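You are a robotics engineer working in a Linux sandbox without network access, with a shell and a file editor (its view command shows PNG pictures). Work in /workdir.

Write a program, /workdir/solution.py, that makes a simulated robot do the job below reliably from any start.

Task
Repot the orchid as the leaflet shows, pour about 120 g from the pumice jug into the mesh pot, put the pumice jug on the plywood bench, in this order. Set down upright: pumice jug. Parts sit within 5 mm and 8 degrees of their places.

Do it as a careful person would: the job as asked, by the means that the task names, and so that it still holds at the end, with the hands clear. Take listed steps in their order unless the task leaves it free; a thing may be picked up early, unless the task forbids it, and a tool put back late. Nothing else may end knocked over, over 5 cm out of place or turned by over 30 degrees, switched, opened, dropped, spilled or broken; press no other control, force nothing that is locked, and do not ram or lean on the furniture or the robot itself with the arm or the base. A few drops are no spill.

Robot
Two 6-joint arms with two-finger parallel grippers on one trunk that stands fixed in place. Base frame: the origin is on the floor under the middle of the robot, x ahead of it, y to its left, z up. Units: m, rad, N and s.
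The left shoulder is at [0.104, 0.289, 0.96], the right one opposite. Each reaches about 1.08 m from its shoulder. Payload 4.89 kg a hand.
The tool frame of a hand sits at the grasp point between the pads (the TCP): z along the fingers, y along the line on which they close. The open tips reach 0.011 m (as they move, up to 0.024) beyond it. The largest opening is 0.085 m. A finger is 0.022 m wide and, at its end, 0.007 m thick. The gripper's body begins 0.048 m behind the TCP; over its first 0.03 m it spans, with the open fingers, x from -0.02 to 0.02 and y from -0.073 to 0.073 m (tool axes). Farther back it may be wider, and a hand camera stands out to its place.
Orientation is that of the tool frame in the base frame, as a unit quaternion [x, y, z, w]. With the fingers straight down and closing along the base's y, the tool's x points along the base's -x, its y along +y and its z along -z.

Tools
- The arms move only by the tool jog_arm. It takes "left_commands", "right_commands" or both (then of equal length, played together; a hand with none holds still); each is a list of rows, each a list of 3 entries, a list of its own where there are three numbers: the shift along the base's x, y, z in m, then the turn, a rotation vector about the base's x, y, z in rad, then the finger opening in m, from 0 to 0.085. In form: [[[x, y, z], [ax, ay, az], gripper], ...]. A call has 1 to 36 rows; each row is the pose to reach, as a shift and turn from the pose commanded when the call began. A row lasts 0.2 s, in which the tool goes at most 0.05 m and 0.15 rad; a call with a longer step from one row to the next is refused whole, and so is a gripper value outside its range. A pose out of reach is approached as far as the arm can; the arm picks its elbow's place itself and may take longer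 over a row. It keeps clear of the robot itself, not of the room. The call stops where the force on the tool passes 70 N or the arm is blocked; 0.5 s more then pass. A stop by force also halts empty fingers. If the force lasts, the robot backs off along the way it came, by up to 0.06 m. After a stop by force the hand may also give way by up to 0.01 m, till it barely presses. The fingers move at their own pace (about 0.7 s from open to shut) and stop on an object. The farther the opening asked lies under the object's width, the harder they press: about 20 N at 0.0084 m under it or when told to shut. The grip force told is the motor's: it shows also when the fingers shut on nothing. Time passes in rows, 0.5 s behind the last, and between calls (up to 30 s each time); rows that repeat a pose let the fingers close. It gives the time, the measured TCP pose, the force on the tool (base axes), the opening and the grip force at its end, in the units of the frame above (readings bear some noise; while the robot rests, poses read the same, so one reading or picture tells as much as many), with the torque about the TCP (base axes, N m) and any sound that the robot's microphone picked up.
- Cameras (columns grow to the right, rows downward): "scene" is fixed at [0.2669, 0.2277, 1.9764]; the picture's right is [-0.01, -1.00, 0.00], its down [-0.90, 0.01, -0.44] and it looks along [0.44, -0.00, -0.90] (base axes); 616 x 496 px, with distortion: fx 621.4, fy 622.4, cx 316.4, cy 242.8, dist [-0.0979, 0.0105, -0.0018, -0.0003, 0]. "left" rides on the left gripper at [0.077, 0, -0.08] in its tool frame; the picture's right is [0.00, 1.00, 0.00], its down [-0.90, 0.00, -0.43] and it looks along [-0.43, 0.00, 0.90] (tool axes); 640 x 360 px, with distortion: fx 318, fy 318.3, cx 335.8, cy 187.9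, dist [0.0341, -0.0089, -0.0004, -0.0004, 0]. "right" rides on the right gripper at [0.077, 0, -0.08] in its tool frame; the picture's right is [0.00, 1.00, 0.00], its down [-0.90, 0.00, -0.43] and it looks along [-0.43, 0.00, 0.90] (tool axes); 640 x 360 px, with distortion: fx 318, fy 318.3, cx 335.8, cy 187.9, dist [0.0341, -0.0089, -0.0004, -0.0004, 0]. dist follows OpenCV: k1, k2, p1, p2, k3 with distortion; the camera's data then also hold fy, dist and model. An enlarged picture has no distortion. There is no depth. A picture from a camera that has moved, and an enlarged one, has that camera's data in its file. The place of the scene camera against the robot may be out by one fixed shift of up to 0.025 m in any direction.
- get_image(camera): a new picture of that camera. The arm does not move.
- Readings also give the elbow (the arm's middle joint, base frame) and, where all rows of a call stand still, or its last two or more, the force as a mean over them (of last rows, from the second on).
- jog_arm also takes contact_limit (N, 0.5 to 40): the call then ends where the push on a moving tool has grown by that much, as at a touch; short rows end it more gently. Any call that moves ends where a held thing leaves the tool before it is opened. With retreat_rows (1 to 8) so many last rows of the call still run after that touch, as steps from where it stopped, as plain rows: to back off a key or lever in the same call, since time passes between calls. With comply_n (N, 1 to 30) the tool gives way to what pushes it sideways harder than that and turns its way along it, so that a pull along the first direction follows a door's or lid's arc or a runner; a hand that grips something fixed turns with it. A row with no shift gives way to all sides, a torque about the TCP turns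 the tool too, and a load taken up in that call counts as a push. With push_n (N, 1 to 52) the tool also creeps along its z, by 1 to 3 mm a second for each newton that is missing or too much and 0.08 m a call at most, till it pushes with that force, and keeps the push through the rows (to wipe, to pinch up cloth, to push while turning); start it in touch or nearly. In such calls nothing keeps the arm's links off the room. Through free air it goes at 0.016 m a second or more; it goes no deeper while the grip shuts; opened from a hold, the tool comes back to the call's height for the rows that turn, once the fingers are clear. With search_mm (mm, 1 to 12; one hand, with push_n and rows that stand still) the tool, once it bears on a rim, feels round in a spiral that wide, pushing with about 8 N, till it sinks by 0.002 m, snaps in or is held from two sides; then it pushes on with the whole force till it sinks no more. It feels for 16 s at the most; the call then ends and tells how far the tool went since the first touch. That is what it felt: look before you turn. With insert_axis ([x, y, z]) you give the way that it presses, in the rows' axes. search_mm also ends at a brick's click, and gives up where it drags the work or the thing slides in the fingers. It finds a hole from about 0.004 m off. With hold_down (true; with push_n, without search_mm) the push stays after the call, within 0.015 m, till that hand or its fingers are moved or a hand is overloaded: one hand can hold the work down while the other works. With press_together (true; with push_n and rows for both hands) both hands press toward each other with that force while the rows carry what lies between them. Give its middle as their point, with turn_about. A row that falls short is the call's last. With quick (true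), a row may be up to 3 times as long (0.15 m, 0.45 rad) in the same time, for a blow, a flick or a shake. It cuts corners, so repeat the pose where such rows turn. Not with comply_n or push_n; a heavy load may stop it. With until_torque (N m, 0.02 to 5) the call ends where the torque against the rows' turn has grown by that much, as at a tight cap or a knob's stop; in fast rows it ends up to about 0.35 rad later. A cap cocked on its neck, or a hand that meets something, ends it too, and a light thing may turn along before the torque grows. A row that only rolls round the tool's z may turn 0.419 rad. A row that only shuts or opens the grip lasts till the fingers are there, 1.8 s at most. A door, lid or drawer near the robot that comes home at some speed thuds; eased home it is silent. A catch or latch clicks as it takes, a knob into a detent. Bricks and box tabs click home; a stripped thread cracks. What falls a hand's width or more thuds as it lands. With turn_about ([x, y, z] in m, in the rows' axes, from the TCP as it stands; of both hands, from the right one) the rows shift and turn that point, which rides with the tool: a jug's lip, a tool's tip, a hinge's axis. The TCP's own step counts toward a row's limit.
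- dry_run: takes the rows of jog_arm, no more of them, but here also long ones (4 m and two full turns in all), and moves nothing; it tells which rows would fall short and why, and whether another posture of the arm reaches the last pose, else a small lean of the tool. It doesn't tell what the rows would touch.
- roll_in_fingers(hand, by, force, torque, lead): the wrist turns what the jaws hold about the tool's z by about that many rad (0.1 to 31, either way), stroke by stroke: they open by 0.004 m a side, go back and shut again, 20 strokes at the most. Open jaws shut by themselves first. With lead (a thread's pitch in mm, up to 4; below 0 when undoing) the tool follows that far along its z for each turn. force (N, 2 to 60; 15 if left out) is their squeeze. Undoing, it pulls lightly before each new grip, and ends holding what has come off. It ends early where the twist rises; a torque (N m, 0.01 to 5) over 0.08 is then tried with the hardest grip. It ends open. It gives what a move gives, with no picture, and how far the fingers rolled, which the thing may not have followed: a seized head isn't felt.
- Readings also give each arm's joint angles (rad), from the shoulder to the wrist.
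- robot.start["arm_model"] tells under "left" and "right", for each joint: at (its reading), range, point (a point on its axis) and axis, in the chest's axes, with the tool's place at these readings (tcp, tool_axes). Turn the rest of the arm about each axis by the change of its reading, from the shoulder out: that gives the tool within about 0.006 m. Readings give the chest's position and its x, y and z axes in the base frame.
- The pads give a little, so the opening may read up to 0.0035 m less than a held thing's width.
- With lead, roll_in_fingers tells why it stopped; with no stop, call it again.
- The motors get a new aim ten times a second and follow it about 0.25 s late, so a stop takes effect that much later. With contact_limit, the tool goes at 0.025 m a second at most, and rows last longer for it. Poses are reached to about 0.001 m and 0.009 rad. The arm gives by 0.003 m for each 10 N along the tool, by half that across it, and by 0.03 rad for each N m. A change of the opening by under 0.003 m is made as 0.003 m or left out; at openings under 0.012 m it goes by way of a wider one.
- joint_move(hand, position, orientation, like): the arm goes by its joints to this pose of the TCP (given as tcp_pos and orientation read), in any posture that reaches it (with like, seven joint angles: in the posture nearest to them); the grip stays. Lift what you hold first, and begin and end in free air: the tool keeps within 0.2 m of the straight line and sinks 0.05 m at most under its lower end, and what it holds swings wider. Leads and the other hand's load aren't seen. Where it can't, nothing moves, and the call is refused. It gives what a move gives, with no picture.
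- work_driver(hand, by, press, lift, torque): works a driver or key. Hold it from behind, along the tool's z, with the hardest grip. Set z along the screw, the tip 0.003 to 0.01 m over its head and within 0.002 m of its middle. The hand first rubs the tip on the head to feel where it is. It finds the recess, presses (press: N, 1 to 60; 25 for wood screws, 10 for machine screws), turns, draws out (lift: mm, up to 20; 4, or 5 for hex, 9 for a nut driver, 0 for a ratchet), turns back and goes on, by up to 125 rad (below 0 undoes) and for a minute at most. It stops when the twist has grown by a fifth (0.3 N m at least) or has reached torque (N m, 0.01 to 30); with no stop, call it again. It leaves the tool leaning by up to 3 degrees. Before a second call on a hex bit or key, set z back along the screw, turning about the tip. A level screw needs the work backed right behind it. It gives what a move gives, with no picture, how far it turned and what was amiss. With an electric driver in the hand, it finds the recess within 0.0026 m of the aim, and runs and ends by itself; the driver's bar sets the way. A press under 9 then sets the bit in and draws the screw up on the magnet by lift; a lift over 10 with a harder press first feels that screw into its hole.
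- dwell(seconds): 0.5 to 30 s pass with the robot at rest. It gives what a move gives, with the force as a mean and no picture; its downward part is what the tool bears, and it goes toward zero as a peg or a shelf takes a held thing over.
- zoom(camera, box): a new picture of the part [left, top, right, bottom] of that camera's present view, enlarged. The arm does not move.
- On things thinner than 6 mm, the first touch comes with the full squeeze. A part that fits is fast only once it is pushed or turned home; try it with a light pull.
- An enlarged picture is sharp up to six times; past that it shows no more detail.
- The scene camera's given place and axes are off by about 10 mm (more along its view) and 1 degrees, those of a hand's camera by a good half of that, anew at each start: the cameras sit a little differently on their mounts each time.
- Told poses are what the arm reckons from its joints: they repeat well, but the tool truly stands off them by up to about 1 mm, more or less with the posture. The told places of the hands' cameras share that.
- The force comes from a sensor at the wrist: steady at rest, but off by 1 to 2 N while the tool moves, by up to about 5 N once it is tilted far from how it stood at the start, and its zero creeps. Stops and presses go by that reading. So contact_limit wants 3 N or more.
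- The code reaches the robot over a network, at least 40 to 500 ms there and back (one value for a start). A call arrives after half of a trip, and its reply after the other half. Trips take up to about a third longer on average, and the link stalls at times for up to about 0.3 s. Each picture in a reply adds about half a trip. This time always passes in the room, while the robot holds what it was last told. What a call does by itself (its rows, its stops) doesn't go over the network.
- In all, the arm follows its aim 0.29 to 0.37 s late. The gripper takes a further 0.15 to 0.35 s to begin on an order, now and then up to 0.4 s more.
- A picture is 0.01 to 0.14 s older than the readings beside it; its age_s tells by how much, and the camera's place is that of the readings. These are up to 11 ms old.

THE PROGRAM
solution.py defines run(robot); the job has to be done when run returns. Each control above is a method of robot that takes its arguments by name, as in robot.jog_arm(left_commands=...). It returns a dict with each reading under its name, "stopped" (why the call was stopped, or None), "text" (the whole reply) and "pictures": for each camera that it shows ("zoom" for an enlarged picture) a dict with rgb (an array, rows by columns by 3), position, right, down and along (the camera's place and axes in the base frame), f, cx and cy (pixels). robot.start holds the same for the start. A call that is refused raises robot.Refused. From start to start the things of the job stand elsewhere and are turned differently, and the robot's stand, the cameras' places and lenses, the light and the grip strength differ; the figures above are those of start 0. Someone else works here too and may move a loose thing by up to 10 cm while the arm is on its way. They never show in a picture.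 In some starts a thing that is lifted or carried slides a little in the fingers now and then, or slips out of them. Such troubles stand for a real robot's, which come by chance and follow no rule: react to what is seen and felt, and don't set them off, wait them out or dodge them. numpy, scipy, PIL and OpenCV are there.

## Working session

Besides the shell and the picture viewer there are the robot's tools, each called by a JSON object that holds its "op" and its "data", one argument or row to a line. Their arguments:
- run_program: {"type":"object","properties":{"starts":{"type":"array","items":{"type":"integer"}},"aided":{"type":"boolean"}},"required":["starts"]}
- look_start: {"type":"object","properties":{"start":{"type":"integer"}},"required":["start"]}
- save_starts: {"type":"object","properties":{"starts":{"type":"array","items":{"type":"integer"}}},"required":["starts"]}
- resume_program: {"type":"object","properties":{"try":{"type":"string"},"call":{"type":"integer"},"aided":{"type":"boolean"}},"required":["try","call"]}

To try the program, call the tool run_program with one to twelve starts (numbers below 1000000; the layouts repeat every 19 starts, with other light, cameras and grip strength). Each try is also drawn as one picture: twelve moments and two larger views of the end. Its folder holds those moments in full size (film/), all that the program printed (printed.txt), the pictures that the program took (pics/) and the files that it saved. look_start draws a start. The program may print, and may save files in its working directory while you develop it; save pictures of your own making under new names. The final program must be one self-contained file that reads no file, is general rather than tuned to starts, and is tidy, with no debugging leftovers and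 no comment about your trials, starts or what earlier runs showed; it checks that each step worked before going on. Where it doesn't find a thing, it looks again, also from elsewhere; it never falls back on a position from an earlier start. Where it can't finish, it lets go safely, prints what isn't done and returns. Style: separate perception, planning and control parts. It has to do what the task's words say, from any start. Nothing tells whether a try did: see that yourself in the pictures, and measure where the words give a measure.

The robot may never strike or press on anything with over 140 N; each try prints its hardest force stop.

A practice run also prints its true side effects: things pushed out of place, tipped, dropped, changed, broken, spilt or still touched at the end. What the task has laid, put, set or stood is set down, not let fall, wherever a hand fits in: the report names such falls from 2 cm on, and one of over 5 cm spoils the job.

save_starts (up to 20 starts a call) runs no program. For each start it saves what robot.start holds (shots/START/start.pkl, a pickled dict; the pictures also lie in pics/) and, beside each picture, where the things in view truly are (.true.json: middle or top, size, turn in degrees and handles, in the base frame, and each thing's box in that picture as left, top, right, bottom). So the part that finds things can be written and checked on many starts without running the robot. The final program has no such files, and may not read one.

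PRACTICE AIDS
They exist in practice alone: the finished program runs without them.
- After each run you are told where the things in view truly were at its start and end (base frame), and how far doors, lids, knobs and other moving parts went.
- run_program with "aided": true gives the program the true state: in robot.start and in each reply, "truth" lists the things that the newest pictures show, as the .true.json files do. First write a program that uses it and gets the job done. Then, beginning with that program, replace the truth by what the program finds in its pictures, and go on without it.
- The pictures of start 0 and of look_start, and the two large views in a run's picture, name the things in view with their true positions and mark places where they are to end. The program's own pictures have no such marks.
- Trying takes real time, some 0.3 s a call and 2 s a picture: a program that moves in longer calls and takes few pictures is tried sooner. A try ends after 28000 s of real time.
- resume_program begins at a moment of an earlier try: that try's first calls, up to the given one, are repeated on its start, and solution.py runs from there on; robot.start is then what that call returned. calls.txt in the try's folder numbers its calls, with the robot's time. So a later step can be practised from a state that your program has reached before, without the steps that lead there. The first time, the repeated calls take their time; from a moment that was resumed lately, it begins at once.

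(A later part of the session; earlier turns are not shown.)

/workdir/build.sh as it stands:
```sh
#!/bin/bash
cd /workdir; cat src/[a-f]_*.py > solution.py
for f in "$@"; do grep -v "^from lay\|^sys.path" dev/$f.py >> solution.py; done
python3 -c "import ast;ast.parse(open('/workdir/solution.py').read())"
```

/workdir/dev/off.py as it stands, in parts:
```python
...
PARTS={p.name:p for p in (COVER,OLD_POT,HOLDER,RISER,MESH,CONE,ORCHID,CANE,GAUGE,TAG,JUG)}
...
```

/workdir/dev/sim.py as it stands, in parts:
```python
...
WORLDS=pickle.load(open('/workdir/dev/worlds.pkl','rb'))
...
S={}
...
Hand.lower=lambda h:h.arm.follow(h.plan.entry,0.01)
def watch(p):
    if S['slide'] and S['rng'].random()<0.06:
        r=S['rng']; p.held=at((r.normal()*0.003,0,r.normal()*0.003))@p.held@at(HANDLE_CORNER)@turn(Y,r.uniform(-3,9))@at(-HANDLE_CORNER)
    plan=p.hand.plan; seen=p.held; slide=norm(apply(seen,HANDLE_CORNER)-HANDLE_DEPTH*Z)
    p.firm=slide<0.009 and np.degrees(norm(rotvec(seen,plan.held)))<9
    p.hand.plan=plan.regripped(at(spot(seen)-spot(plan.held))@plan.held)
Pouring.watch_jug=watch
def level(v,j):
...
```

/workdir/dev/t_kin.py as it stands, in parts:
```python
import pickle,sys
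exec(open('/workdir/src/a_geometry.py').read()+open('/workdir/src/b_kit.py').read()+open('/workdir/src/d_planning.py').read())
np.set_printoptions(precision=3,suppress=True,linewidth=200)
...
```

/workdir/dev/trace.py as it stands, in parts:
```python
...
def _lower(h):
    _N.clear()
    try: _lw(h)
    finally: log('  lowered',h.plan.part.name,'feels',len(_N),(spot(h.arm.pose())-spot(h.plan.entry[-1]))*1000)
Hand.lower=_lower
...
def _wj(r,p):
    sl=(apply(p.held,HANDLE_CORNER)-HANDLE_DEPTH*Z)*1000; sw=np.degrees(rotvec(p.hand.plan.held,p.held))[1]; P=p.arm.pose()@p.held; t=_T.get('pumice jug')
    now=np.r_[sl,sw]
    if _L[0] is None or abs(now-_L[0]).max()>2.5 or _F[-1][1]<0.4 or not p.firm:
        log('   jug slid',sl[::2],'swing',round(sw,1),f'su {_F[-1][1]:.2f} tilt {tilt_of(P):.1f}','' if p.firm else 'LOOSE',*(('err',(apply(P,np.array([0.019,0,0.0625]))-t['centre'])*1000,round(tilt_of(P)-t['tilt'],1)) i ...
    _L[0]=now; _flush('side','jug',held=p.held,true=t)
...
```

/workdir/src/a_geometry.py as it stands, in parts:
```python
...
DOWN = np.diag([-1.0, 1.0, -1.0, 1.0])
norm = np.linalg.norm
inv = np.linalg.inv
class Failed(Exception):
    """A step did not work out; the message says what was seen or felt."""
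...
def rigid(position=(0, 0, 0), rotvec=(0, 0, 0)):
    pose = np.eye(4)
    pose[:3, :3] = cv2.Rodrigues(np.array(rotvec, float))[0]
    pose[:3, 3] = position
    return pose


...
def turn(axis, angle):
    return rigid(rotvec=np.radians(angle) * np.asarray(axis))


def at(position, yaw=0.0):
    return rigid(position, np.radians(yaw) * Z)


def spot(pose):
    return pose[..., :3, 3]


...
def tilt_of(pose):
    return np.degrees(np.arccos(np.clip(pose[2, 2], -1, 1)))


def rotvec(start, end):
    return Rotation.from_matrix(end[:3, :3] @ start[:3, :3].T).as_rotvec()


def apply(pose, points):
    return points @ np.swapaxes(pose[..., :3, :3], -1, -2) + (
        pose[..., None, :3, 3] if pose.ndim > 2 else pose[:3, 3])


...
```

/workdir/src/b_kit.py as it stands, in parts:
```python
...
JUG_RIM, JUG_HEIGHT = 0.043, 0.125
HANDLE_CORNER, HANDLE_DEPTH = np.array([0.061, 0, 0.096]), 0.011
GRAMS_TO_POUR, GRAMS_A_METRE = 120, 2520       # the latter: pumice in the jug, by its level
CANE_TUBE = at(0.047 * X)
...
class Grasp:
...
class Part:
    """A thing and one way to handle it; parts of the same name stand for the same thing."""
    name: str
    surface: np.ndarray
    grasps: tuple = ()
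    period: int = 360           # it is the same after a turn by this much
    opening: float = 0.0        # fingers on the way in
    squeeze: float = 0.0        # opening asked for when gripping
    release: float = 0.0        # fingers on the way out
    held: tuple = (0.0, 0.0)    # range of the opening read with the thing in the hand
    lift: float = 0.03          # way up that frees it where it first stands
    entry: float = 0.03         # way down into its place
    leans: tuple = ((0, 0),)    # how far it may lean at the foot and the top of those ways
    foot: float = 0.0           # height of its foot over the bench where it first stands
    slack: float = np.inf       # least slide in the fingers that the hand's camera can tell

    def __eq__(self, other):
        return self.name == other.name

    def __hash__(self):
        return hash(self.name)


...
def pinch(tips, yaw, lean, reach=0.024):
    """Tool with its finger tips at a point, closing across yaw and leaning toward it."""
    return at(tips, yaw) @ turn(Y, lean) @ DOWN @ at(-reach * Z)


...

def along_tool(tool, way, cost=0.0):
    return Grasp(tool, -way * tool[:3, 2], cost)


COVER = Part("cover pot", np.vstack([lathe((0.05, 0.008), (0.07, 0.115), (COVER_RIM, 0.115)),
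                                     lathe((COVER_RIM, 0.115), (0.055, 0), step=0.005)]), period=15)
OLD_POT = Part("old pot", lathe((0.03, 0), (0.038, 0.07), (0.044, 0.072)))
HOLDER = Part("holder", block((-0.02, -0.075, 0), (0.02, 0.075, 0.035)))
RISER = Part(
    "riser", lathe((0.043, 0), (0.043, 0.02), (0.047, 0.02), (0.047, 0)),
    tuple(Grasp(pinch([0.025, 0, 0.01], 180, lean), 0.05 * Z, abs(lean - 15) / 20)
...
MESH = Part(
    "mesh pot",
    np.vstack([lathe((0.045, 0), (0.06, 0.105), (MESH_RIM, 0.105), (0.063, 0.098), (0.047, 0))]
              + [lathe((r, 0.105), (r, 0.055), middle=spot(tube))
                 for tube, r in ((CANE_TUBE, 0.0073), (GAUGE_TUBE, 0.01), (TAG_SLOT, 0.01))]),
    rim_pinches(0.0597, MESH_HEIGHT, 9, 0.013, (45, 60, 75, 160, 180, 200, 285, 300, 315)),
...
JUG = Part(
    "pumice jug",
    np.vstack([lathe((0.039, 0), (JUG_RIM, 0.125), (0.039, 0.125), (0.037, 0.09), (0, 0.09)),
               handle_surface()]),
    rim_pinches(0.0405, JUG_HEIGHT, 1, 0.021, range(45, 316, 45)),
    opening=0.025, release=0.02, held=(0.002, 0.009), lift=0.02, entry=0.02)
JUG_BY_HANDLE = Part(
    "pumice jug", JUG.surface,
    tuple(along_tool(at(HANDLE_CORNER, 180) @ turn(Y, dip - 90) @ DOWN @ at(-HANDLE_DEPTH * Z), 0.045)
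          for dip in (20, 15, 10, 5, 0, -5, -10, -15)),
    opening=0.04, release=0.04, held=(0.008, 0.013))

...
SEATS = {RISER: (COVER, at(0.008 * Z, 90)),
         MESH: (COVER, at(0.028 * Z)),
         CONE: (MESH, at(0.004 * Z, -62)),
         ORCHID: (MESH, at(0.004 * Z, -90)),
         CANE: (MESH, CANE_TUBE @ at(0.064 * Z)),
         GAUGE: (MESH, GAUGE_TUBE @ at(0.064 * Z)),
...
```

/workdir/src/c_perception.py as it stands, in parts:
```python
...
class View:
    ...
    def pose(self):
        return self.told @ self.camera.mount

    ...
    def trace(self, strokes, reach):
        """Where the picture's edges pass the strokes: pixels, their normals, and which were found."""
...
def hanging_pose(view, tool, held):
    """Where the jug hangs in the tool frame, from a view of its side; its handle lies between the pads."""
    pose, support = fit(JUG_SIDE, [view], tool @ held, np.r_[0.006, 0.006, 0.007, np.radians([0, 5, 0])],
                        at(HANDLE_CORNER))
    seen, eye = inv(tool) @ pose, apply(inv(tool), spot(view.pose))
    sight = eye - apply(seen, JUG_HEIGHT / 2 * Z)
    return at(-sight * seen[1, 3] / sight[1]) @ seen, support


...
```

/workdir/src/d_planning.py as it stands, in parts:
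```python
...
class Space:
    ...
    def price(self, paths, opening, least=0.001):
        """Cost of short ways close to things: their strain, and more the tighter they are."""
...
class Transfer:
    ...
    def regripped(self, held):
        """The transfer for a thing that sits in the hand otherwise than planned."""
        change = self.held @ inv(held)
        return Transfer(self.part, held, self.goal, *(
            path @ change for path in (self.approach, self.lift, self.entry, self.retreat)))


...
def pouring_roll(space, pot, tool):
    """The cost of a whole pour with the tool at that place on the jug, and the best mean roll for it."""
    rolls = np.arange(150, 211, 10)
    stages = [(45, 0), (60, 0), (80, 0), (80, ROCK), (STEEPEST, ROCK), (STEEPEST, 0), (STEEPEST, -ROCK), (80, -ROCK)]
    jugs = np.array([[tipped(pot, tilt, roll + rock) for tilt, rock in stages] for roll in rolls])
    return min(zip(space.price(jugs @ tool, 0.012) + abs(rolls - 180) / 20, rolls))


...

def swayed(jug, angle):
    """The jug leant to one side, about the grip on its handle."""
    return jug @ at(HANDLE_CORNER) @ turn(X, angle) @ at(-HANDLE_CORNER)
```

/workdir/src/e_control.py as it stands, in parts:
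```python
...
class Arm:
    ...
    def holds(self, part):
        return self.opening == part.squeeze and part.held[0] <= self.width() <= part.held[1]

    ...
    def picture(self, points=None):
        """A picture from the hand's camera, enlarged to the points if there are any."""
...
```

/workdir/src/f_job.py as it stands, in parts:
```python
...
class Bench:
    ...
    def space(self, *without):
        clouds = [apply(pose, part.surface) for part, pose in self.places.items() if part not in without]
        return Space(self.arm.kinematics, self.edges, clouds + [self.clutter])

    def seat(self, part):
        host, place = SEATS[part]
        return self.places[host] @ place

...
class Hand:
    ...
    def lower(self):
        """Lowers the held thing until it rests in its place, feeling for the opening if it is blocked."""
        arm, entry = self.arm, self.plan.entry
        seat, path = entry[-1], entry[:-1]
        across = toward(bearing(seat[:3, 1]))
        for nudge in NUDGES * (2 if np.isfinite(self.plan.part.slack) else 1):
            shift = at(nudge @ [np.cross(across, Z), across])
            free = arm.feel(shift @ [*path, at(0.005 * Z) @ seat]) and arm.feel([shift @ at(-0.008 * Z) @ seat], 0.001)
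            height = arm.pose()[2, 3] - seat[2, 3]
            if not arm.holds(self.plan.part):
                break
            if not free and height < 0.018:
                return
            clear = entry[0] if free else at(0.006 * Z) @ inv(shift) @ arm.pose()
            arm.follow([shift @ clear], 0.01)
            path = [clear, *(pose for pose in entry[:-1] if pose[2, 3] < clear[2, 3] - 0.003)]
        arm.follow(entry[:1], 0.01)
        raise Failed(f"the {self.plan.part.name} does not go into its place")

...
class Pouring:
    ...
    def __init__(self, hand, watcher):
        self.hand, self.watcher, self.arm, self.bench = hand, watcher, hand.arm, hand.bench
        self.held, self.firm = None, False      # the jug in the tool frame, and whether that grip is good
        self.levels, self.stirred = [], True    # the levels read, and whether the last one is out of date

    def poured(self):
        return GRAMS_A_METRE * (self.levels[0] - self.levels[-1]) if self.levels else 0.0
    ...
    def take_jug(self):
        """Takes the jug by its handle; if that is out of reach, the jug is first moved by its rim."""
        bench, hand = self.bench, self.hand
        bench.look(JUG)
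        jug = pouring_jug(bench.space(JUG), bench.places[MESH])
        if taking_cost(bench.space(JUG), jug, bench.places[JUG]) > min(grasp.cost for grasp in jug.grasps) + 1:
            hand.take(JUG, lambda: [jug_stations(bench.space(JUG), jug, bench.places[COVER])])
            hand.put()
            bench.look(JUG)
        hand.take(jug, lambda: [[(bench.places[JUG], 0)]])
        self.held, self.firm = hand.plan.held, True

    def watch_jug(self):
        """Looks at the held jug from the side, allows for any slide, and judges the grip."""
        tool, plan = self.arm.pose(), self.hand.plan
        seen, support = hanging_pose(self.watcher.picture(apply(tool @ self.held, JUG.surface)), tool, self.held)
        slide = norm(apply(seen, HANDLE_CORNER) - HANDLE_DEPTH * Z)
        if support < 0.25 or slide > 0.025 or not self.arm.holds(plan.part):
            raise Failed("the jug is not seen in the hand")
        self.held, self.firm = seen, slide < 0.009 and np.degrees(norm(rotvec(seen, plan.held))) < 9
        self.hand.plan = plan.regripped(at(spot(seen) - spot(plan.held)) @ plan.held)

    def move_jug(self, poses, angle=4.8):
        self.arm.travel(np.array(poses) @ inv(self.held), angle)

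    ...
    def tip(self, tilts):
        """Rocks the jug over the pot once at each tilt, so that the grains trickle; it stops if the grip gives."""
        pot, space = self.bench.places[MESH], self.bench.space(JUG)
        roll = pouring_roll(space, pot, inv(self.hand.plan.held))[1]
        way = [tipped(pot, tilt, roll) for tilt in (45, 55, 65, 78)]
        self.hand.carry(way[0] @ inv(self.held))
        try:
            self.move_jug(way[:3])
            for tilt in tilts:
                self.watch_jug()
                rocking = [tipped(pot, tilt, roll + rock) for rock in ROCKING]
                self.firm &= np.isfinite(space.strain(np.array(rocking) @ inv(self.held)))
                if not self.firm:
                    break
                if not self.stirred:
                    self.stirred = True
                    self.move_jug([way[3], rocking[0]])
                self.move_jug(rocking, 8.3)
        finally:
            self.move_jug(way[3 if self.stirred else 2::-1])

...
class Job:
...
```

{"op": "run_program", "data": {
  "starts": [183,177],
  "aided": true
}}

```text
start 183: the program ran to its end; ended at 212 s after 88 calls; force stops 0; side effects: none; picture: runs/049_start183/film.png
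truly, at the start (base frame, m): pot riser middle [0.701, 0.028, 0.75], turned -34.0 degrees; mesh pot middle [0.856, -0.014, 0.793], turned -172.0 degrees; air cone middle [0.791, 0.28, 0.764], turned 96.0 degrees; potbound orchid middle [0.964, 0.358, 0.869], turned -88.0 degrees; green cane middle [0.738, 0.348, 0.846], turned -90.0 degrees; water level gauge middle [0.735, 0.301, 0.791], turned -90.0 degrees; yellow name tag middle [0.736, 0.251, 0.791], turned -90.0 degrees; pumice jug middle [0.722, -0.144, 0.803], turned -85.0 degrees; plywood bench top [0.96, -0.179, 0.74], turned -90.0 degrees
truly, at the end (base frame, m): pot riser middle [0.701, 0.028, 0.75], turned -34.0 degrees; mesh pot middle [0.856, -0.014, 0.793], turned -172.0 degrees; air cone middle [0.791, 0.28, 0.764], turned 96.0 degrees; potbound orchid middle [0.964, 0.358, 0.869], turned -88.0 degrees; green cane middle [0.738, 0.348, 0.846], turned -90.0 degrees; water level gauge middle [0.735, 0.301, 0.791], turned -90.0 degrees; yellow name tag middle [0.736, 0.251, 0.791], turned -90.0 degrees; pumice jug middle [0.713, -0.115, 0.803], turned 142.0 degrees; plywood bench top [0.96, -0.179, 0.74], turned -90.0 degrees; red riser middle [0.75, -0.254, 0.784], turned -90.0 degrees; green riser middle [0.75, -0.306, 0.807], turned -90.0 degrees; yellow mist nozzle middle [0.88, -0.244, 0.755], turned -90.0 degrees; blue riser middle [0.75, -0.358, 0.799], turned -90.0 degrees; glazed cover pot middle [0.88, 0.161, 0.798], turned -90.0 degrees; green mist nozzle middle [0.88, -0.299, 0.755], turned -90.0 degrees; red mist nozzle middle [0.94, -0.244, 0.755], turned -90.0 degrees
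0.004 0 there is no way to move the pumice jug
0.004 10 F 21.7 [np.float64(0.6), np.float64(6.8), np.float64(8.4), np.float64(9.7), np.float64(10.2), np.float64(10.7)]
0.011 0 there is no way to move the pumice jug
0.004 20 F 21.7 [np.float64(-0.3), np.float64(-0.4), np.float64(0.5), np.float64(1.6), np.float64(1.9), np.float64(1.6)]
0.011 10 F 21.9 [np.float64(3.7), np.float64(6.7), np.float64(8.6), np.float64(9.5), np.float64(10.2), np.float64(10.6)]

start 177: the program ran to its end; ended at 283 s after 109 calls; force stops 0; side effects: none; picture: runs/049_start177/film.png
truly, at the start (base frame, m): pot riser middle [0.664, 0.198, 0.75], turned 101.0 degrees; mesh pot middle [0.931, -0.049, 0.793], turned -73.0 degrees; air cone middle [0.701, 0.414, 0.764], turned -64.0 degrees; potbound orchid middle [0.902, 0.394, 0.869], turned -125.0 degrees; green cane middle [0.738, 0.349, 0.846], turned -90.0 degrees; water level gauge middle [0.735, 0.301, 0.791], turned -90.0 degrees; yellow name tag middle [0.736, 0.251, 0.791], turned -90.0 degrees; pumice jug middle [0.769, -0.057, 0.803], turned -123.0 degrees; plywood bench top [0.96, -0.179, 0.74], turned -90.0 degrees; green riser middle [0.75, -0.306, 0.807], turned -90.0 degrees; red riser middle [0.75, -0.254, 0.784], turned -90.0 degrees
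truly, at the end (base frame, m): pot riser middle [0.664, 0.198, 0.75], turned 101.0 degrees; mesh pot middle [0.931, -0.049, 0.793], turned -73.0 degrees; air cone middle [0.701, 0.414, 0.764], turned -64.0 degrees; potbound orchid middle [0.902, 0.394, 0.869], turned -125.0 degrees; green cane middle [0.738, 0.349, 0.846], turned -90.0 degrees; water level gauge middle [0.735, 0.301, 0.791], turned -90.0 degrees; yellow name tag middle [0.736, 0.251, 0.791], turned -90.0 degrees; pumice jug middle [0.693, -0.076, 0.803], turned 127.0 degrees; plywood bench top [0.96, -0.179, 0.74], turned -90.0 degrees; red riser middle [0.75, -0.254, 0.784], turned -90.0 degrees; glazed cover pot middle [0.88, 0.161, 0.798], turned -90.0 degrees; green riser middle [0.75, -0.306, 0.807], turned -90.0 degrees; yellow mist nozzle middle [0.88, -0.244, 0.755], turned -90.0 degrees; blue riser middle [0.75, -0.358, 0.799], turned -90.0 degrees; green mist nozzle middle [0.88, -0.299, 0.755], turned -90.0 degrees; red mist nozzle middle [0.94, -0.244, 0.755], turned -90.0 degrees
0.004 0 F 22.0 [np.float64(0.8), np.float64(0.6), np.float64(0.8), np.float64(1.7), np.float64(1.3), np.float64(1.7)]
0.004 10 F 22.0 [np.float64(-0.3), np.float64(14.6), np.float64(14.9), np.float64(14.6), np.float64(14.4), np.float64(14.7)]
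0.011 0 there is no way to move the pumice jug
0.004 20 F 21.4 [np.float64(-0.7), np.float64(-0.3), np.float64(-0.3), np.float64(-0.5), np.float64(-0.1), np.float64(0.3)]
0.011 10 F 21.5 [np.float64(-0.6), np.float64(-0.4), np.float64(0.4), np.float64(0.6), np.float64(0.6), np.float64(0.5)]
```

```bash
cd /workdir; python3 - <<'EOF'
p='src/b_kit.py'; s=open(p).read()
s=s.replace("HANDLE_CORNER, HANDLE_DEPTH = np.array([0.061, 0, 0.096]), 0.011","HANDLE_CORNER = np.array([0.061, 0, 0.096])")
s=s.replace("GRAMS_TO_POUR, GRAMS_A_METRE = 120, 2520 ","GRAMS_TO_POUR, GRAMS_A_METRE = 120, 2470 ")
s=s.replace('''def along_tool(tool, way, cost=0.0):
    return Grasp(tool, -way * tool[:3, 2], cost)
''','''def along_tool(tool, way, cost=0.0):
    return Grasp(tool, -way * tool[:3, 2], cost)


def handle_pinch(dip):
    """The finger tips reach to the jug's wall, which then keeps the jug from swinging far between the pads."""
    slope = np.radians(dip)
    ahead = (0.0197 - 0.011 * abs(np.sin(slope))) / np.cos(slope)
    return along_tool(pinch(HANDLE_CORNER, 180, dip - 90, 0.024 - ahead), 0.045)
''')
s=s.replace('''    "pumice jug", JUG.surface,
    tuple(along_tool(at(HANDLE_CORNER, 180) @ turn(Y, dip - 90) @ DOWN @ at(-HANDLE_DEPTH * Z), 0.045)
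          for dip in (20, 15, 10, 5, 0, -5, -10, -15)),
    opening=0.04, release=0.04, held=(0.008, 0.013))''','''    "pumice jug", JUG.surface, tuple(handle_pinch(dip) for dip in (20, 15, 10, 5, 0, -5, -10, -15)),
    opening=0.04, release=0.04, held=(0.008, 0.013), entry=0.04, early=0.035)''')
s=s.replace('''    leans: tuple = ((0, 0),)''','''    early: float = 0.018        # a touch within this height over its place counts as resting there
    leans: tuple = ((0, 0),)''')
open(p,'w').write(s)
EOF
cd dev; cat > t2.py <<'EOF'
from sim import *
print(JUG_BY_HANDLE.grasps[2].tool, at(HANDLE_CORNER,180)@turn(Y,10-90)@DOWN@at(-0.0059*Z),sep='\n')
np.set_printoptions(precision=4); print(spot(JUG_BY_HANDLE.grasps[2].tool), spot(at(HANDLE_CORNER,180)@turn(Y,10-90)@DOWN@at(-0.0059*Z))); np.set_printoptions(precision=1)
seen=set()
for w,W in WORLDS.items():
    j=Job(Rb); b=j.bench; b.places={PARTS[n]:P for n,P in W['places'].items()}; b.edges=W['edges']; b.clutter=W['clutter']; C=spot(b.places[COVER])
    if tuple(C[:2].round(2)) in seen: continue
    seen.add(tuple(C[:2].round(2)))
    for p in SEATS: b.places[p]=b.seat(p)
    sp=b.space(JUG)
    print(w,'%.2f %.2f'%tuple(C[:2]),[ '%.1f/%d'%pouring_roll(sp,b.places[MESH],handle_pinch(d).tool) for d in (20,15,10,5,0,-5,-10,-15)])
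EOF
python3 t2.py
```

```text
[[ 0.2 -0.  -1.   0.1]
 [-0.  -1.   0.  -0. ]
 [-1.   0.  -0.2  0.1]
 [ 0.   0.   0.   1. ]]
[[ 0.2 -0.  -1.   0.1]
 [-0.  -1.   0.  -0. ]
 [-1.   0.  -0.2  0.1]
 [ 0.   0.   0.   1. ]]
[ 0.0668 -0.      0.097 ] [ 0.0668 -0.      0.097 ]
101 0.88 0.16 ['inf/150', 'inf/150', 'inf/150', 'inf/150', 'inf/150', '1.2/170', '0.3/180', '0.0/180']
103 0.68 0.21 ['3.0/210', '1.8/160', '1.0/190', '0.5/190', '0.5/190', '0.2/180', '0.0/180', '0.0/180']
110 0.83 0.26 ['inf/150', '2.1/160', '1.8/160', '0.5/190', '0.5/190', '0.2/180', '0.0/180', '0.0/180']
114 0.88 0.26 ['inf/150', 'inf/150', 'inf/150', '1.9/170', '0.6/170', '0.2/180', '0.0/180', '0.0/180']
115 0.78 0.26 ['inf/150', '2.2/200', '1.0/190', '0.5/190', '0.5/190', '0.2/180', '0.0/180', '0.0/180']
116 0.78 0.16 ['inf/150', 'inf/150', '3.0/170', '0.9/190', '0.5/190', '0.2/180', '0.0/180', '0.0/180']
118 0.73 0.26 ['3.2/210', '1.8/160', '1.0/190', '0.5/190', '0.5/190', '0.2/180', '0.0/180', '0.0/180']
121 0.68 0.16 ['3.8/200', '1.8/200', '1.0/190', '0.5/190', '0.5/190', '0.2/180', '0.0/180', '0.0/180']
136 0.73 0.16 ['inf/150', '3.1/190', '1.0/190', '0.5/190', '0.5/190', '0.2/180', '0.0/180', '0.0/180']
166 0.83 0.21 ['inf/150', 'inf/150', '3.7/170', '1.2/170', '0.5/190', '0.2/180', '0.0/180', '0.0/180']
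```

```bash
cd /workdir; python3 - <<'EOF'
p='src/d_planning.py'; s=open(p).read()
s=s.replace('''def swayed(jug, angle):''','''def levelled(space, plan, held):
    """The transfer for a jug that has swung in the hand: it comes down as nearly upright as there is room for."""
    middle = at(apply(held, JUG_HEIGHT / 2 * Z))
    for share in (0, 1 / 3, 2 / 3, 1):
        way = plan.regripped(middle @ rigid(rotvec=share * rotvec(held, plan.held)) @ inv(middle) @ held)
        if np.isfinite(space.price(np.array([way.entry, way.retreat]), plan.part.release)).all():
            break
    return replace(way, held=held)


def swayed(jug, angle):''')
open(p,'w').write(s)
p='src/f_job.py'; s=open(p).read()
s=s.replace('''        self.held, self.firm = None, False      # the jug in the tool frame, and whether that grip is good
        self.levels, self.stirred = [], True    # the levels read, and whether the last one is out of date

''','''        self.taken, self.firm = None, False     # the transfer as the jug was taken, and whether that grip holds
        self.levels, self.stirred = [], True    # the levels read, and whether the last one is out of date

    @property
    def held(self):
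        return self.hand.plan.held

''')
s=s.replace("self.held, self.firm = hand.plan.held, True","self.taken, self.firm = hand.plan, True")
a=s.index("        tool, plan = self.arm.pose(), self.hand.plan\n"); b=s.index("    def move_jug(")
s=s[:a]+'''        tool = self.arm.pose()
        seen, support = hanging_pose(self.watcher.picture(apply(tool @ self.held, JUG.surface)), tool, self.held)
        slide = norm(apply(seen, HANDLE_CORNER) - apply(self.taken.held, HANDLE_CORNER))
        if support < 0.25 or slide > 0.025 or not self.arm.holds(self.taken.part):
            raise Failed("the jug is not seen in the hand")
        self.hand.plan, self.firm = levelled(self.bench.space(JUG), self.taken, seen), slide < 0.01

'''+s[b:]
s=s.replace("roll = pouring_roll(space, pot, inv(self.hand.plan.held))[1]","roll = pouring_roll(space, pot, inv(self.taken.held))[1]")
s=s.replace("if not free and height < 0.018:","if not free and height < self.plan.part.early:")
open(p,'w').write(s)
p='src/c_perception.py'; s=open(p).read()
s=s.replace("np.r_[0.006, 0.006, 0.007, np.radians([0, 5, 0])]","np.r_[0.005, 0.005, 0.005, np.radians([0, 7, 0])]")
open(p,'w').write(s)
p='dev/trace.py'; s=open(p).read()
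s=s.replace("sl=(apply(p.held,HANDLE_CORNER)-HANDLE_DEPTH*Z)*1000; sw=np.degrees(rotvec(p.hand.plan.held,p.held))[1]","sl=(apply(p.held,HANDLE_CORNER)-apply(p.taken.held,HANDLE_CORNER))*1000; sw=np.degrees(rotvec(p.taken.held,p.held))[1]")
s=s.replace("(spot(h.arm.pose())-spot(h.plan.entry[-1]))*1000)","(spot(h.arm.pose())-spot(h.plan.entry[-1]))*1000,f'tilt {tilt_of(h.arm.pose()@h.plan.held):.0f}')")
open(p,'w').write(s)
p='dev/sim.py'; s=open(p).read()
a=s.index("def watch(p):"); b=s.index("Pouring.watch_jug=watch")
s=s[:a]+'''def watch(p):
    seen=p.held
    if S['slide'] and S['rng'].random()<0.06:
        r=S['rng']; dip=tilt_of(inv(seen))-90; seen=at((r.normal()*0.003,0,r.normal()*0.002))@seen@at(HANDLE_CORNER)@turn(Y,-np.clip(r.uniform(-3,20),min(dip,0)-4,max(dip,0)+4))@at(-HANDLE_CORNER)
    slide=norm(apply(seen,HANDLE_CORNER)-apply(p.taken.held,HANDLE_CORNER))
    p.hand.plan,p.firm=levelled(p.bench.space(JUG),p.taken,seen),slide<0.01
'''+s[b:]
s=s.replace("/2520","/2470")
open(p,'w').write(s)
EOF
cd dev; python3 - <<'EOF'
from off import *
h=inv(handle_pinch(10).tool); s=h@at(HANDLE_CORNER)@turn(Y,-10)@at(-HANDLE_CORNER); print(tilt_of(inv(h)),tilt_of(inv(s)),np.degrees(rotvec(h,s)))
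EOF
timeout 550 python3 sim.py pour "[0,1]" 2>&1 | cut -c1-170
```

```text
100.00000000000001 90.00000000000001 [ 0. 10. -0.]
101 0 C 0.88 0.16 jug -10,-20/-121 ok @-19,-32 -10@-19,-32   4s 
110 0 C 0.83 0.26 jug -14,-30/-148 ok @-18,-32 +5@-18,-32   5s 
114 0 C 0.88 0.26 jug -11,-32/111 ok @-19,-32 +0@-19,-32   4s 
103 0 C 0.68 0.21 jug -0,-14/-1 ok @-15,-32 +15@-15,-32   16s 
115 0 C 0.78 0.26 jug -16,-26/-84 ok @-15,-32 +5@-15,-32   5s 
116 0 C 0.78 0.16 jug -13,-27/-179 ok @-17,-32 +0@-17,-32   5s 
118 0 C 0.73 0.26 jug -14,-33/174 ok @-12,-29 +10@-12,-29  gap 17 6s 
119 0 C 0.78 0.16 jug -6,-31/6 ok @-17,-32 +0@-17,-32   5s 
121 0 C 0.68 0.16 jug -22,-28/35 ok @-17,-29 +15@-17,-29   9s 
123 0 C 0.68 0.16 jug -15,-32/-97 ok @-17,-29 +15@-17,-29  gap 13 8s 
152 0 C 0.88 0.26 jug -11,-32/112 ok @-18,-32 -5@-18,-32   5s 
136 0 C 0.73 0.16 jug -17,-32/20 ok @-17,-29 +10@-17,-29   6s 
153 0 C 0.78 0.26 jug -16,-26/-83 ok @-15,-32 +5@-15,-32   6s 
154 0 C 0.78 0.16 jug -13,-26/-179 ok @-17,-32 +0@-17,-32   5s 
155 0 C 0.73 0.16 jug -17,-32/19 ok @-17,-29 +10@-17,-29   6s 
156 0 C 0.73 0.26 jug -14,-33/176 ok @-12,-29 +10@-12,-29  gap 17 6s 
158 0 C 0.88 0.16 jug -10,-21/-125 ok @-18,-32 -15@-18,-32   5s 
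159 0 C 0.68 0.16 jug -22,-28/34 ok @-17,-29 +15@-17,-29   6s 
161 0 C 0.68 0.16 jug -15,-33/50 ok @-17,-29 +15@-17,-29   6s 
163 0 C 0.78 0.16 jug -14,-31/178 ok @-17,-32 +0@-17,-32   6s 
164 0 C 0.88 0.16 jug -16,-29/-83 ok @-18,-32 -10@-18,-32   4s 
160 0 C 0.68 0.21 jug -0,-14/-2 ok @-14,-32 +15@-14,-32   23s 
165 0 C 0.78 0.16 jug -18,-31/-14 ok @-17,-32 +0@-18,-32   5s 
166 0 C 0.83 0.21 jug -14,-31/89 ok @-18,-32 +0@-18,-32   5s 
167 0 C 0.83 0.26 jug -14,-30/-148 ok @-18,-32 +5@-17,-32   5s 
168 0 C 0.73 0.16 jug -15,-30/-129 ok @-17,-29 +10@-17,-29   6s 
169 0 C 0.73 0.16 jug -18,-32/32 ok @-17,-32 +10@-17,-32   5s 
170 0 C 0.88 0.16 jug -10,-24/76 ok @-18,-32 -10@-18,-32   4s 
101 1 C 0.88 0.16 jug -7,-15/142 ok @-19,-32 -10@-19,-32   4s 
103 1 C 0.68 0.21 jug -7,-16/139 ok @-8,-26 +15@-8,-26   6s 
110 1 C 0.83 0.26 jug -14,-29/7 ok @-18,-32 +5@-18,-32   5s 
114 1 C 0.88 0.26 jug -17,-28/0 ok @-19,-32 +0@-19,-32   4s 
115 1 C 0.78 0.26 jug -21,-24/-57 ok @-15,-32 +5@-15,-32   5s 
116 1 C 0.78 0.16 jug -6,-23/146 ok @-17,-32 +0@-17,-32   5s 
118 1 C 0.73 0.26 jug -11,-31/54 ok @-12,-32 +10@-12,-32   6s 
119 1 C 0.78 0.16 jug -13,-24/-64 ok @-17,-32 +0@-17,-32   5s 
121 1 C 0.68 0.16 jug -17,-21/-52 ok @-17,-29 +15@-17,-29   8s 
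123 1 C 0.68 0.16 jug -17,-29/144 ok @-17,-29 +15@-17,-29   7s 
136 1 C 0.73 0.16 jug -16,-30/14 ok @-17,-29 +10@-17,-29   5s 
152 1 C 0.88 0.26 jug -18,-32/-27 ok @-18,-32 -5@-18,-32   4s 
153 1 C 0.78 0.26 jug -16,-29/141 ok @-15,-32 +5@-15,-32   5s 
154 1 C 0.78 0.16 jug -11,-31/170 ok @-17,-32 +0@-17,-32   5s 
155 1 C 0.73 0.16 jug -19,-27/-33 ok @-17,-29 +10@-17,-29   5s 
156 1 C 0.73 0.26 jug -10,-32/-32 ok @-12,-29 +10@-12,-29   6s 
158 1 C 0.88 0.16 jug -17,-20/44 ok @-18,-32 -10@-18,-32   4s 
159 1 C 0.68 0.16 jug -16,-25/43 ok @-17,-29 +15@-17,-29   6s 
160 1 C 0.68 0.21 jug -6,-14/116 ok @-14,-32 +15@-15,-32   6s 
161 1 C 0.68 0.16 jug -12,-30/117 ok @-17,-29 +15@-17,-29   6s 
163 1 C 0.78 0.16 jug -15,-29/180 ok @-17,-32 +0@-17,-32   5s 
164 1 C 0.88 0.16 jug -13,-27/132 ok @-18,-32 -10@-18,-32   4s 
165 1 C 0.78 0.16 jug -15,-31/154 ok @-17,-32 +0@-18,-32   5s 
166 1 C 0.83 0.21 jug -7,-29/-5 ok @-18,-32 -5@-17,-32   5s 
167 1 C 0.83 0.26 jug -18,-31/130 ok @-18,-32 +5@-18,-32   5s 
168 1 C 0.73 0.16 jug -16,-30/112 ok @-17,-29 +10@-17,-29   5s 
169 1 C 0.73 0.16 jug -18,-26/-35 ok @-17,-32 +10@-17,-32   5s 
170 1 C 0.88 0.16 jug -15,-24/-22 ok @-18,-32 -15@-18,-32   4s 
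```

```bash
cd /workdir; sed -i 's/abs(now-_L\[0\]).max()>2.5/abs(now-_L[0]).max()>3.5/' dev/trace.py; ./build.sh trace x_pour
```

```text
(no output)
```

{"op": "run_program", "data": {
  "starts": [183,177,189,179],
  "aided": true
}}

```text
start 183: the program ran to its end; ended at 262 s after 99 calls; force stops 0; side effects: spilled 125 ml or g; something was spilt; picture: runs/050_start183/film.png
truly, at the start (base frame, m): pot riser middle [0.701, 0.028, 0.75], turned -34.0 degrees; mesh pot middle [0.856, -0.014, 0.793], turned -172.0 degrees; air cone middle [0.791, 0.28, 0.764], turned 96.0 degrees; potbound orchid middle [0.964, 0.358, 0.869], turned -88.0 degrees; green cane middle [0.738, 0.348, 0.846], turned -90.0 degrees; water level gauge middle [0.735, 0.301, 0.791], turned -90.0 degrees; yellow name tag middle [0.736, 0.251, 0.791], turned -90.0 degrees; pumice jug middle [0.722, -0.144, 0.803], turned -85.0 degrees; plywood bench top [0.96, -0.179, 0.74], turned -90.0 degrees
truly, at the end (base frame, m): pot riser middle [0.701, 0.028, 0.75], turned -34.0 degrees; mesh pot middle [0.856, -0.014, 0.793], turned -172.0 degrees; air cone middle [0.791, 0.28, 0.764], turned 96.0 degrees; potbound orchid middle [0.964, 0.358, 0.869], turned -88.0 degrees; green cane middle [0.738, 0.348, 0.846], turned -90.0 degrees; water level gauge middle [0.735, 0.301, 0.791], turned -90.0 degrees; yellow name tag middle [0.736, 0.251, 0.791], turned -90.0 degrees; pumice jug middle [0.74, -0.117, 0.803], turned 143.0 degrees; plywood bench top [0.96, -0.179, 0.74], turned -90.0 degrees; red riser middle [0.75, -0.254, 0.784], turned -90.0 degrees; green riser middle [0.75, -0.306, 0.807], turned -90.0 degrees; yellow mist nozzle middle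 [0.88, -0.244, 0.755], turned -90.0 degrees; blue riser middle [0.75, -0.358, 0.799], turned -90.0 degrees; glazed cover pot middle [0.88, 0.161, 0.798], turned -90.0 degrees; green mist nozzle middle [0.88, -0.299, 0.755], turned -90.0 degrees; red mist nozzle middle [0.94, -0.244, 0.755], turned -90.0 degrees
levels [81.1 38.1 31.3] 123

start 177: the program ran to its end; ended at 280 s after 98 calls; force stops 0; side effects: spilled 122 ml or g; something was spilt; picture: runs/050_start177/film.png
truly, at the start (base frame, m): pot riser middle [0.664, 0.198, 0.75], turned 101.0 degrees; mesh pot middle [0.931, -0.049, 0.793], turned -73.0 degrees; air cone middle [0.701, 0.414, 0.764], turned -64.0 degrees; potbound orchid middle [0.902, 0.394, 0.869], turned -125.0 degrees; green cane middle [0.738, 0.349, 0.846], turned -90.0 degrees; water level gauge middle [0.735, 0.301, 0.791], turned -90.0 degrees; yellow name tag middle [0.736, 0.251, 0.791], turned -90.0 degrees; pumice jug middle [0.769, -0.057, 0.803], turned -123.0 degrees; plywood bench top [0.96, -0.179, 0.74], turned -90.0 degrees; green riser middle [0.75, -0.306, 0.807], turned -90.0 degrees; red riser middle [0.75, -0.254, 0.784], turned -90.0 degrees
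truly, at the end (base frame, m): pot riser middle [0.664, 0.198, 0.75], turned 101.0 degrees; mesh pot middle [0.931, -0.049, 0.793], turned -72.0 degrees; air cone middle [0.701, 0.414, 0.764], turned -64.0 degrees; potbound orchid middle [0.902, 0.394, 0.869], turned -125.0 degrees; green cane middle [0.738, 0.349, 0.846], turned -90.0 degrees; water level gauge middle [0.735, 0.301, 0.791], turned -90.0 degrees; yellow name tag middle [0.736, 0.251, 0.791], turned -90.0 degrees; pumice jug middle [0.695, -0.091, 0.808], turned 139.0 degrees; plywood bench top [0.96, -0.179, 0.74], turned -90.0 degrees; red riser middle [0.75, -0.254, 0.784], turned -90.0 degrees; green riser middle [0.75, -0.306, 0.807], turned -90.0 degrees; glazed cover pot middle [0.88, 0.161, 0.798], turned -90.0 degrees; yellow mist nozzle middle [0.88, -0.244, 0.755], turned -90.0 degrees; blue riser middle [0.75, -0.358, 0.799], turned -90.0 degrees; green mist nozzle middle [0.88, -0.299, 0.755], turned -90.0 degrees; red mist nozzle middle [0.94, -0.244, 0.755], turned -90.0 degrees
levels [80.3 35.7 31.7] 120

start 189: the program ran to its end; ended at 313 s after 119 calls; force stops 0; side effects: spilled 119 ml or g; something was spilt; picture: runs/050_start189/film.png
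truly, at the start (base frame, m): pot riser middle [0.719, 0.075, 0.75], turned -176.0 degrees; mesh pot middle [0.958, -0.054, 0.793], turned -156.0 degrees; air cone middle [0.659, 0.375, 0.764], turned -28.0 degrees; potbound orchid middle [0.83, 0.377, 0.869], turned -71.0 degrees; green cane middle [0.738, 0.349, 0.846], turned -90.0 degrees; water level gauge middle [0.735, 0.301, 0.791], turned -90.0 degrees; yellow name tag middle [0.736, 0.251, 0.791], turned -90.0 degrees; pumice jug middle [0.779, -0.056, 0.803], turned 88.0 degrees; plywood bench top [0.96, -0.179, 0.74], turned -90.0 degrees; red riser middle [0.75, -0.254, 0.784], turned -90.0 degrees; green riser middle [0.75, -0.306, 0.807], turned -90.0 degrees
truly, at the end (base frame, m): pot riser middle [0.719, 0.075, 0.75], turned -176.0 degrees; mesh pot middle [0.958, -0.054, 0.793], turned -156.0 degrees; air cone middle [0.659, 0.375, 0.764], turned -28.0 degrees; potbound orchid middle [0.83, 0.377, 0.869], turned -71.0 degrees; green cane middle [0.738, 0.349, 0.846], turned -90.0 degrees; water level gauge middle [0.735, 0.301, 0.791], turned -90.0 degrees; yellow name tag middle [0.736, 0.251, 0.791], turned -90.0 degrees; pumice jug middle [0.696, -0.114, 0.81], turned 133.0 degrees; plywood bench top [0.96, -0.179, 0.74], turned -90.0 degrees; red riser middle [0.75, -0.254, 0.784], turned -90.0 degrees; green riser middle [0.75, -0.306, 0.807], turned -90.0 degrees; glazed cover pot middle [0.88, 0.161, 0.798], turned -90.0 degrees; yellow mist nozzle middle [0.88, -0.244, 0.755], turned -90.0 degrees; blue riser middle [0.75, -0.358, 0.799], turned -90.0 degrees; green mist nozzle middle [0.88, -0.299, 0.755], turned -90.0 degrees; red mist nozzle middle [0.94, -0.244, 0.755], turned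 -90.0 degrees
levels [67.8 30.2 24.7 18.2] 123

start 179: the program ran to its end; ended at 57 s after 19 calls; force stops 0; side effects: none; picture: runs/050_start179/film.png
truly, at the start (base frame, m): pot riser middle [0.501, 0.01, 0.75], turned -35.0 degrees; mesh pot middle [0.708, -0.065, 0.793], turned 175.0 degrees; air cone middle [0.483, 0.226, 0.764], turned -15.0 degrees; potbound orchid middle [0.763, 0.454, 0.869], turned -80.0 degrees; green cane middle [0.538, 0.399, 0.846], turned -90.0 degrees; water level gauge middle [0.535, 0.351, 0.791], turned -90.0 degrees; yellow name tag middle [0.536, 0.301, 0.791], turned -90.0 degrees; pumice jug middle [0.694, 0.069, 0.803], turned -1.0 degrees; plywood bench top [0.76, -0.129, 0.74], turned -90.0 degrees; green riser middle [0.55, -0.256, 0.807], turned -90.0 degrees; red riser middle [0.55, -0.204, 0.784], turned -90.0 degrees; glazed cover pot middle [0.68, 0.211, 0.798], turned -90.0 degrees; blue riser middle [0.55, -0.308, 0.799], turned -90.0 degrees; outgrown clear pot middle [0.764, 0.45, 0.776], turned -80.0 degrees
truly, at the end (base frame, m): pot riser middle [0.501, 0.01, 0.75], turned -35.0 degrees; mesh pot middle [0.708, -0.065, 0.793], turned 175.0 degrees; air cone middle [0.483, 0.226, 0.764], turned -15.0 degrees; potbound orchid middle [0.763, 0.454, 0.869], turned -80.0 degrees; green cane middle [0.538, 0.399, 0.846], turned -90.0 degrees; water level gauge middle [0.535, 0.351, 0.791], turned -90.0 degrees; yellow name tag middle [0.536, 0.301, 0.791], turned -90.0 degrees; pumice jug middle [0.705, 0.084, 0.803], turned 0.0 degrees; plywood bench top [0.76, -0.129, 0.74], turned -90.0 degrees; glazed cover pot middle [0.68, 0.211, 0.798], turned -90.0 degrees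; leaflet middle [0.963, 0.161, 0.873], turned -82.0 degrees; yellow mist nozzle middle [0.68, -0.194, 0.755], turned -90.0 degrees; red mist nozzle middle [0.74, -0.194, 0.755], turned -90.0 degrees; red riser middle [0.55, -0.204, 0.784], turned -90.0 degrees; blue riser middle [0.55, -0.308, 0.799], turned -90.0 degrees; green riser middle [0.55, -0.256, 0.807], turned -90.0 degrees
the arm did not get through (stopped in row 5 (left hand): the held thing left the tool; the commanded pose is now the measured one)
```

```bash
cd /workdir; for s in 179 183 177 189; do echo == $s; grep -v "TIP\|pot \[" runs/050_start$s/log.txt | cut -c1-250; done; cat runs/050_start179/calls.txt | tail -9 | tr '\n' ';'; python3 - <<'EOF'
import cv2,glob,numpy as np
fs=sorted(glob.glob('runs/050_start179/film/*')); print([f[-10:] for f in fs])
ims=[cv2.imread(f) for f in fs][6:12]
h,w=ims[0].shape[:2]
c=[cv2.resize(i[int(h*.2):int(h*.72),int(w*.3):int(w*.8)],(480,312),interpolation=cv2.INTER_CUBIC) for i in ims]
cv2.imwrite('/tmp/a.png',np.vstack([np.hstack(c[:3]),np.hstack(c[3:])]))
EOF
```

```text
== 179
   11 align [ 1.2 -9.4 10. ] [ 1.3 -3.1 -0.6] 0.75 0.78 0.79 0.75 0.80 0.80
   48   took pumice jug w 0.0048 F 20.8 tool [703.8 97.8 887.3] yaw -46.2 tilt 178.9
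   52 MISHAP the arm did not get through (stopped in row 5 (left hand): the held thing left the tool; the commanded pose is now the measured one) | w 0.0 [704.5 96.8 982.2] yaw -48.6 tilt 178.9 stopped in row 5 (left hand): the held thing left the to
== 183
   11 align [-4.1 -0.3 -0.3] [0.9 1.6 1.2] 0.95 0.79 0.95 0.81 0.95 0.80
   37   took pumice jug w 0.0051 F 20.7 tool [694.3 -155.6 887.6] yaw 140.0 tilt 179.3
   51   lowered pumice jug feels 2 [0.  0.2 0.5] tilt 0
   74   took pumice jug w 0.0109 F 21.3 tool [702.4 -87.3 868.2] yaw 143.5 tilt 104.9
   78    jug slid [-1.2 -1.3] swing 2.3 su 0.58 tilt 2.0  err [-0.5  0.5  1.6] -0.0
   88 POURED 0.0 level 81.1
  101    jug slid [-2.9 -1.7] swing 9.3 su 0.70 tilt 71.9  err [1.  0.6 0.7] -0.1
  183 POURED 106.1 level 38.1
  242 POURED 122.8 level 31.3
  257   lowered pumice jug feels 2 [-0.7  0.2  0.7] tilt 1
== 177
   11 align [5.6 2.7 7. ] [1.1 3.2 1.5] 0.81 0.80 0.74 0.78 0.74 0.72
   51   took pumice jug w 0.0052 F 20.6 tool [771.0 -1.6 888.1] yaw 12.1 tilt 179.1
   71   lowered pumice jug feels 2 [0.3 0.2 1.4] tilt 0
   96   took pumice jug w 0.0108 F 21.7 tool [656.7 -55.6 867.0] yaw 144.0 tilt 95.4
  100    jug slid [-2.1  0.5] swing 0.6 su 0.66 tilt 0.8  err [ 0.5 -0.7  1.7] -0.2
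  111 POURED 0.0 level 80.3
  132    jug slid [ 0.7 -0.8] swing -3.4 su 0.56 tilt 82.7  err [0.5 0.4 1.7] -0.3
  206 POURED 110.2 level 35.7
  259 POURED 120.0 level 31.7
  274   lowered pumice jug feels 2 [-1.2 -0.1  5.4] tilt 0
== 189
   11 align [-2.7 -2.8 -3. ] [-3.5  5.3 -2. ] 0.82 0.82 0.79 0.79 0.79 0.79
   44   took pumice jug w 0.0052 F 23.2 tool [750.8 -45.2 888.0] yaw 42.9 tilt 179.1
   53   lowered pumice jug feels 2 [ 0.  -0.4  1. ] tilt 0
   72   took pumice jug w 0.0108 F 24.3 tool [653.1 -59.1 866.1] yaw -110.1 tilt 89.9
   76    jug slid [-1.7  0. ] swing 0.2 su 0.67 tilt 0.2  err [-0.5  0.4  1.2] 0.2
   86 POURED 0.0 level 67.8
  167    jug slid [2.9 3.8] swing 4.5 su 0.54 tilt 3.8  err [-0.   0.4  1.6] -0.2
  177 POURED 92.9 level 30.2
  239 POURED 106.5 level 24.7
  260    jug slid [4.7 3.7] swing 0.2 su 0.63 tilt 90.0  err [1.3 0.1 1.4] -0.0
  295 POURED 122.6 level 18.2
  308   lowered pumice jug feels 1 [0.3 0.5 6.4] tilt 0
11 19.2 s get_image;12 35.2 s jog_arm;13 39.4 s jog_arm;14 42.9 s jog_arm;15 44.9 s jog_arm;16 47.5 s jog_arm;17 52.1 s jog_arm;18 54.1 s jog_arm;19 57.0 s jog_arm;['/00_0s.png', '/01_5s.png', '/02_5s.png', '/03_7s.png', '04_15s.png', '05_19s.png', '06_19s.png', '07_35s.png', '08_43s.png', '09_52s.png', '10_52s.png', '11_57s.png']
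```

View /tmp/a.png

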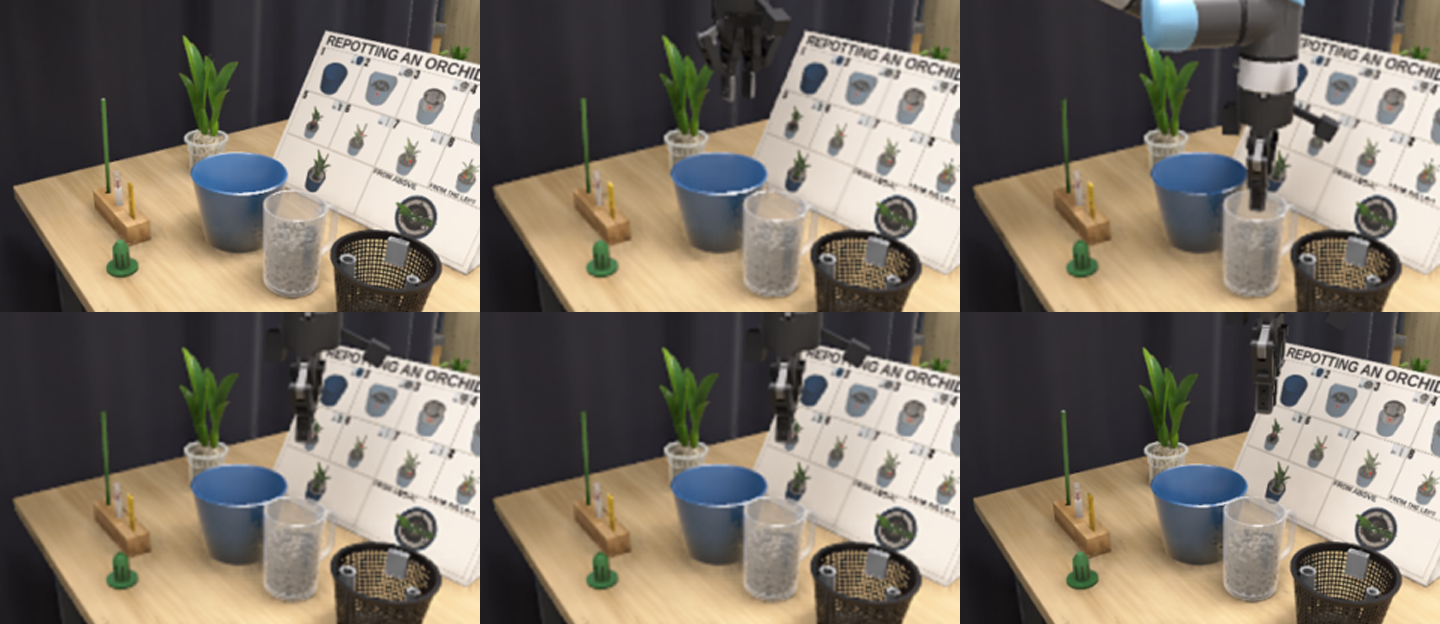

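```bash
cd /workdir; ./build.sh trace
```

```text
(no output)
```

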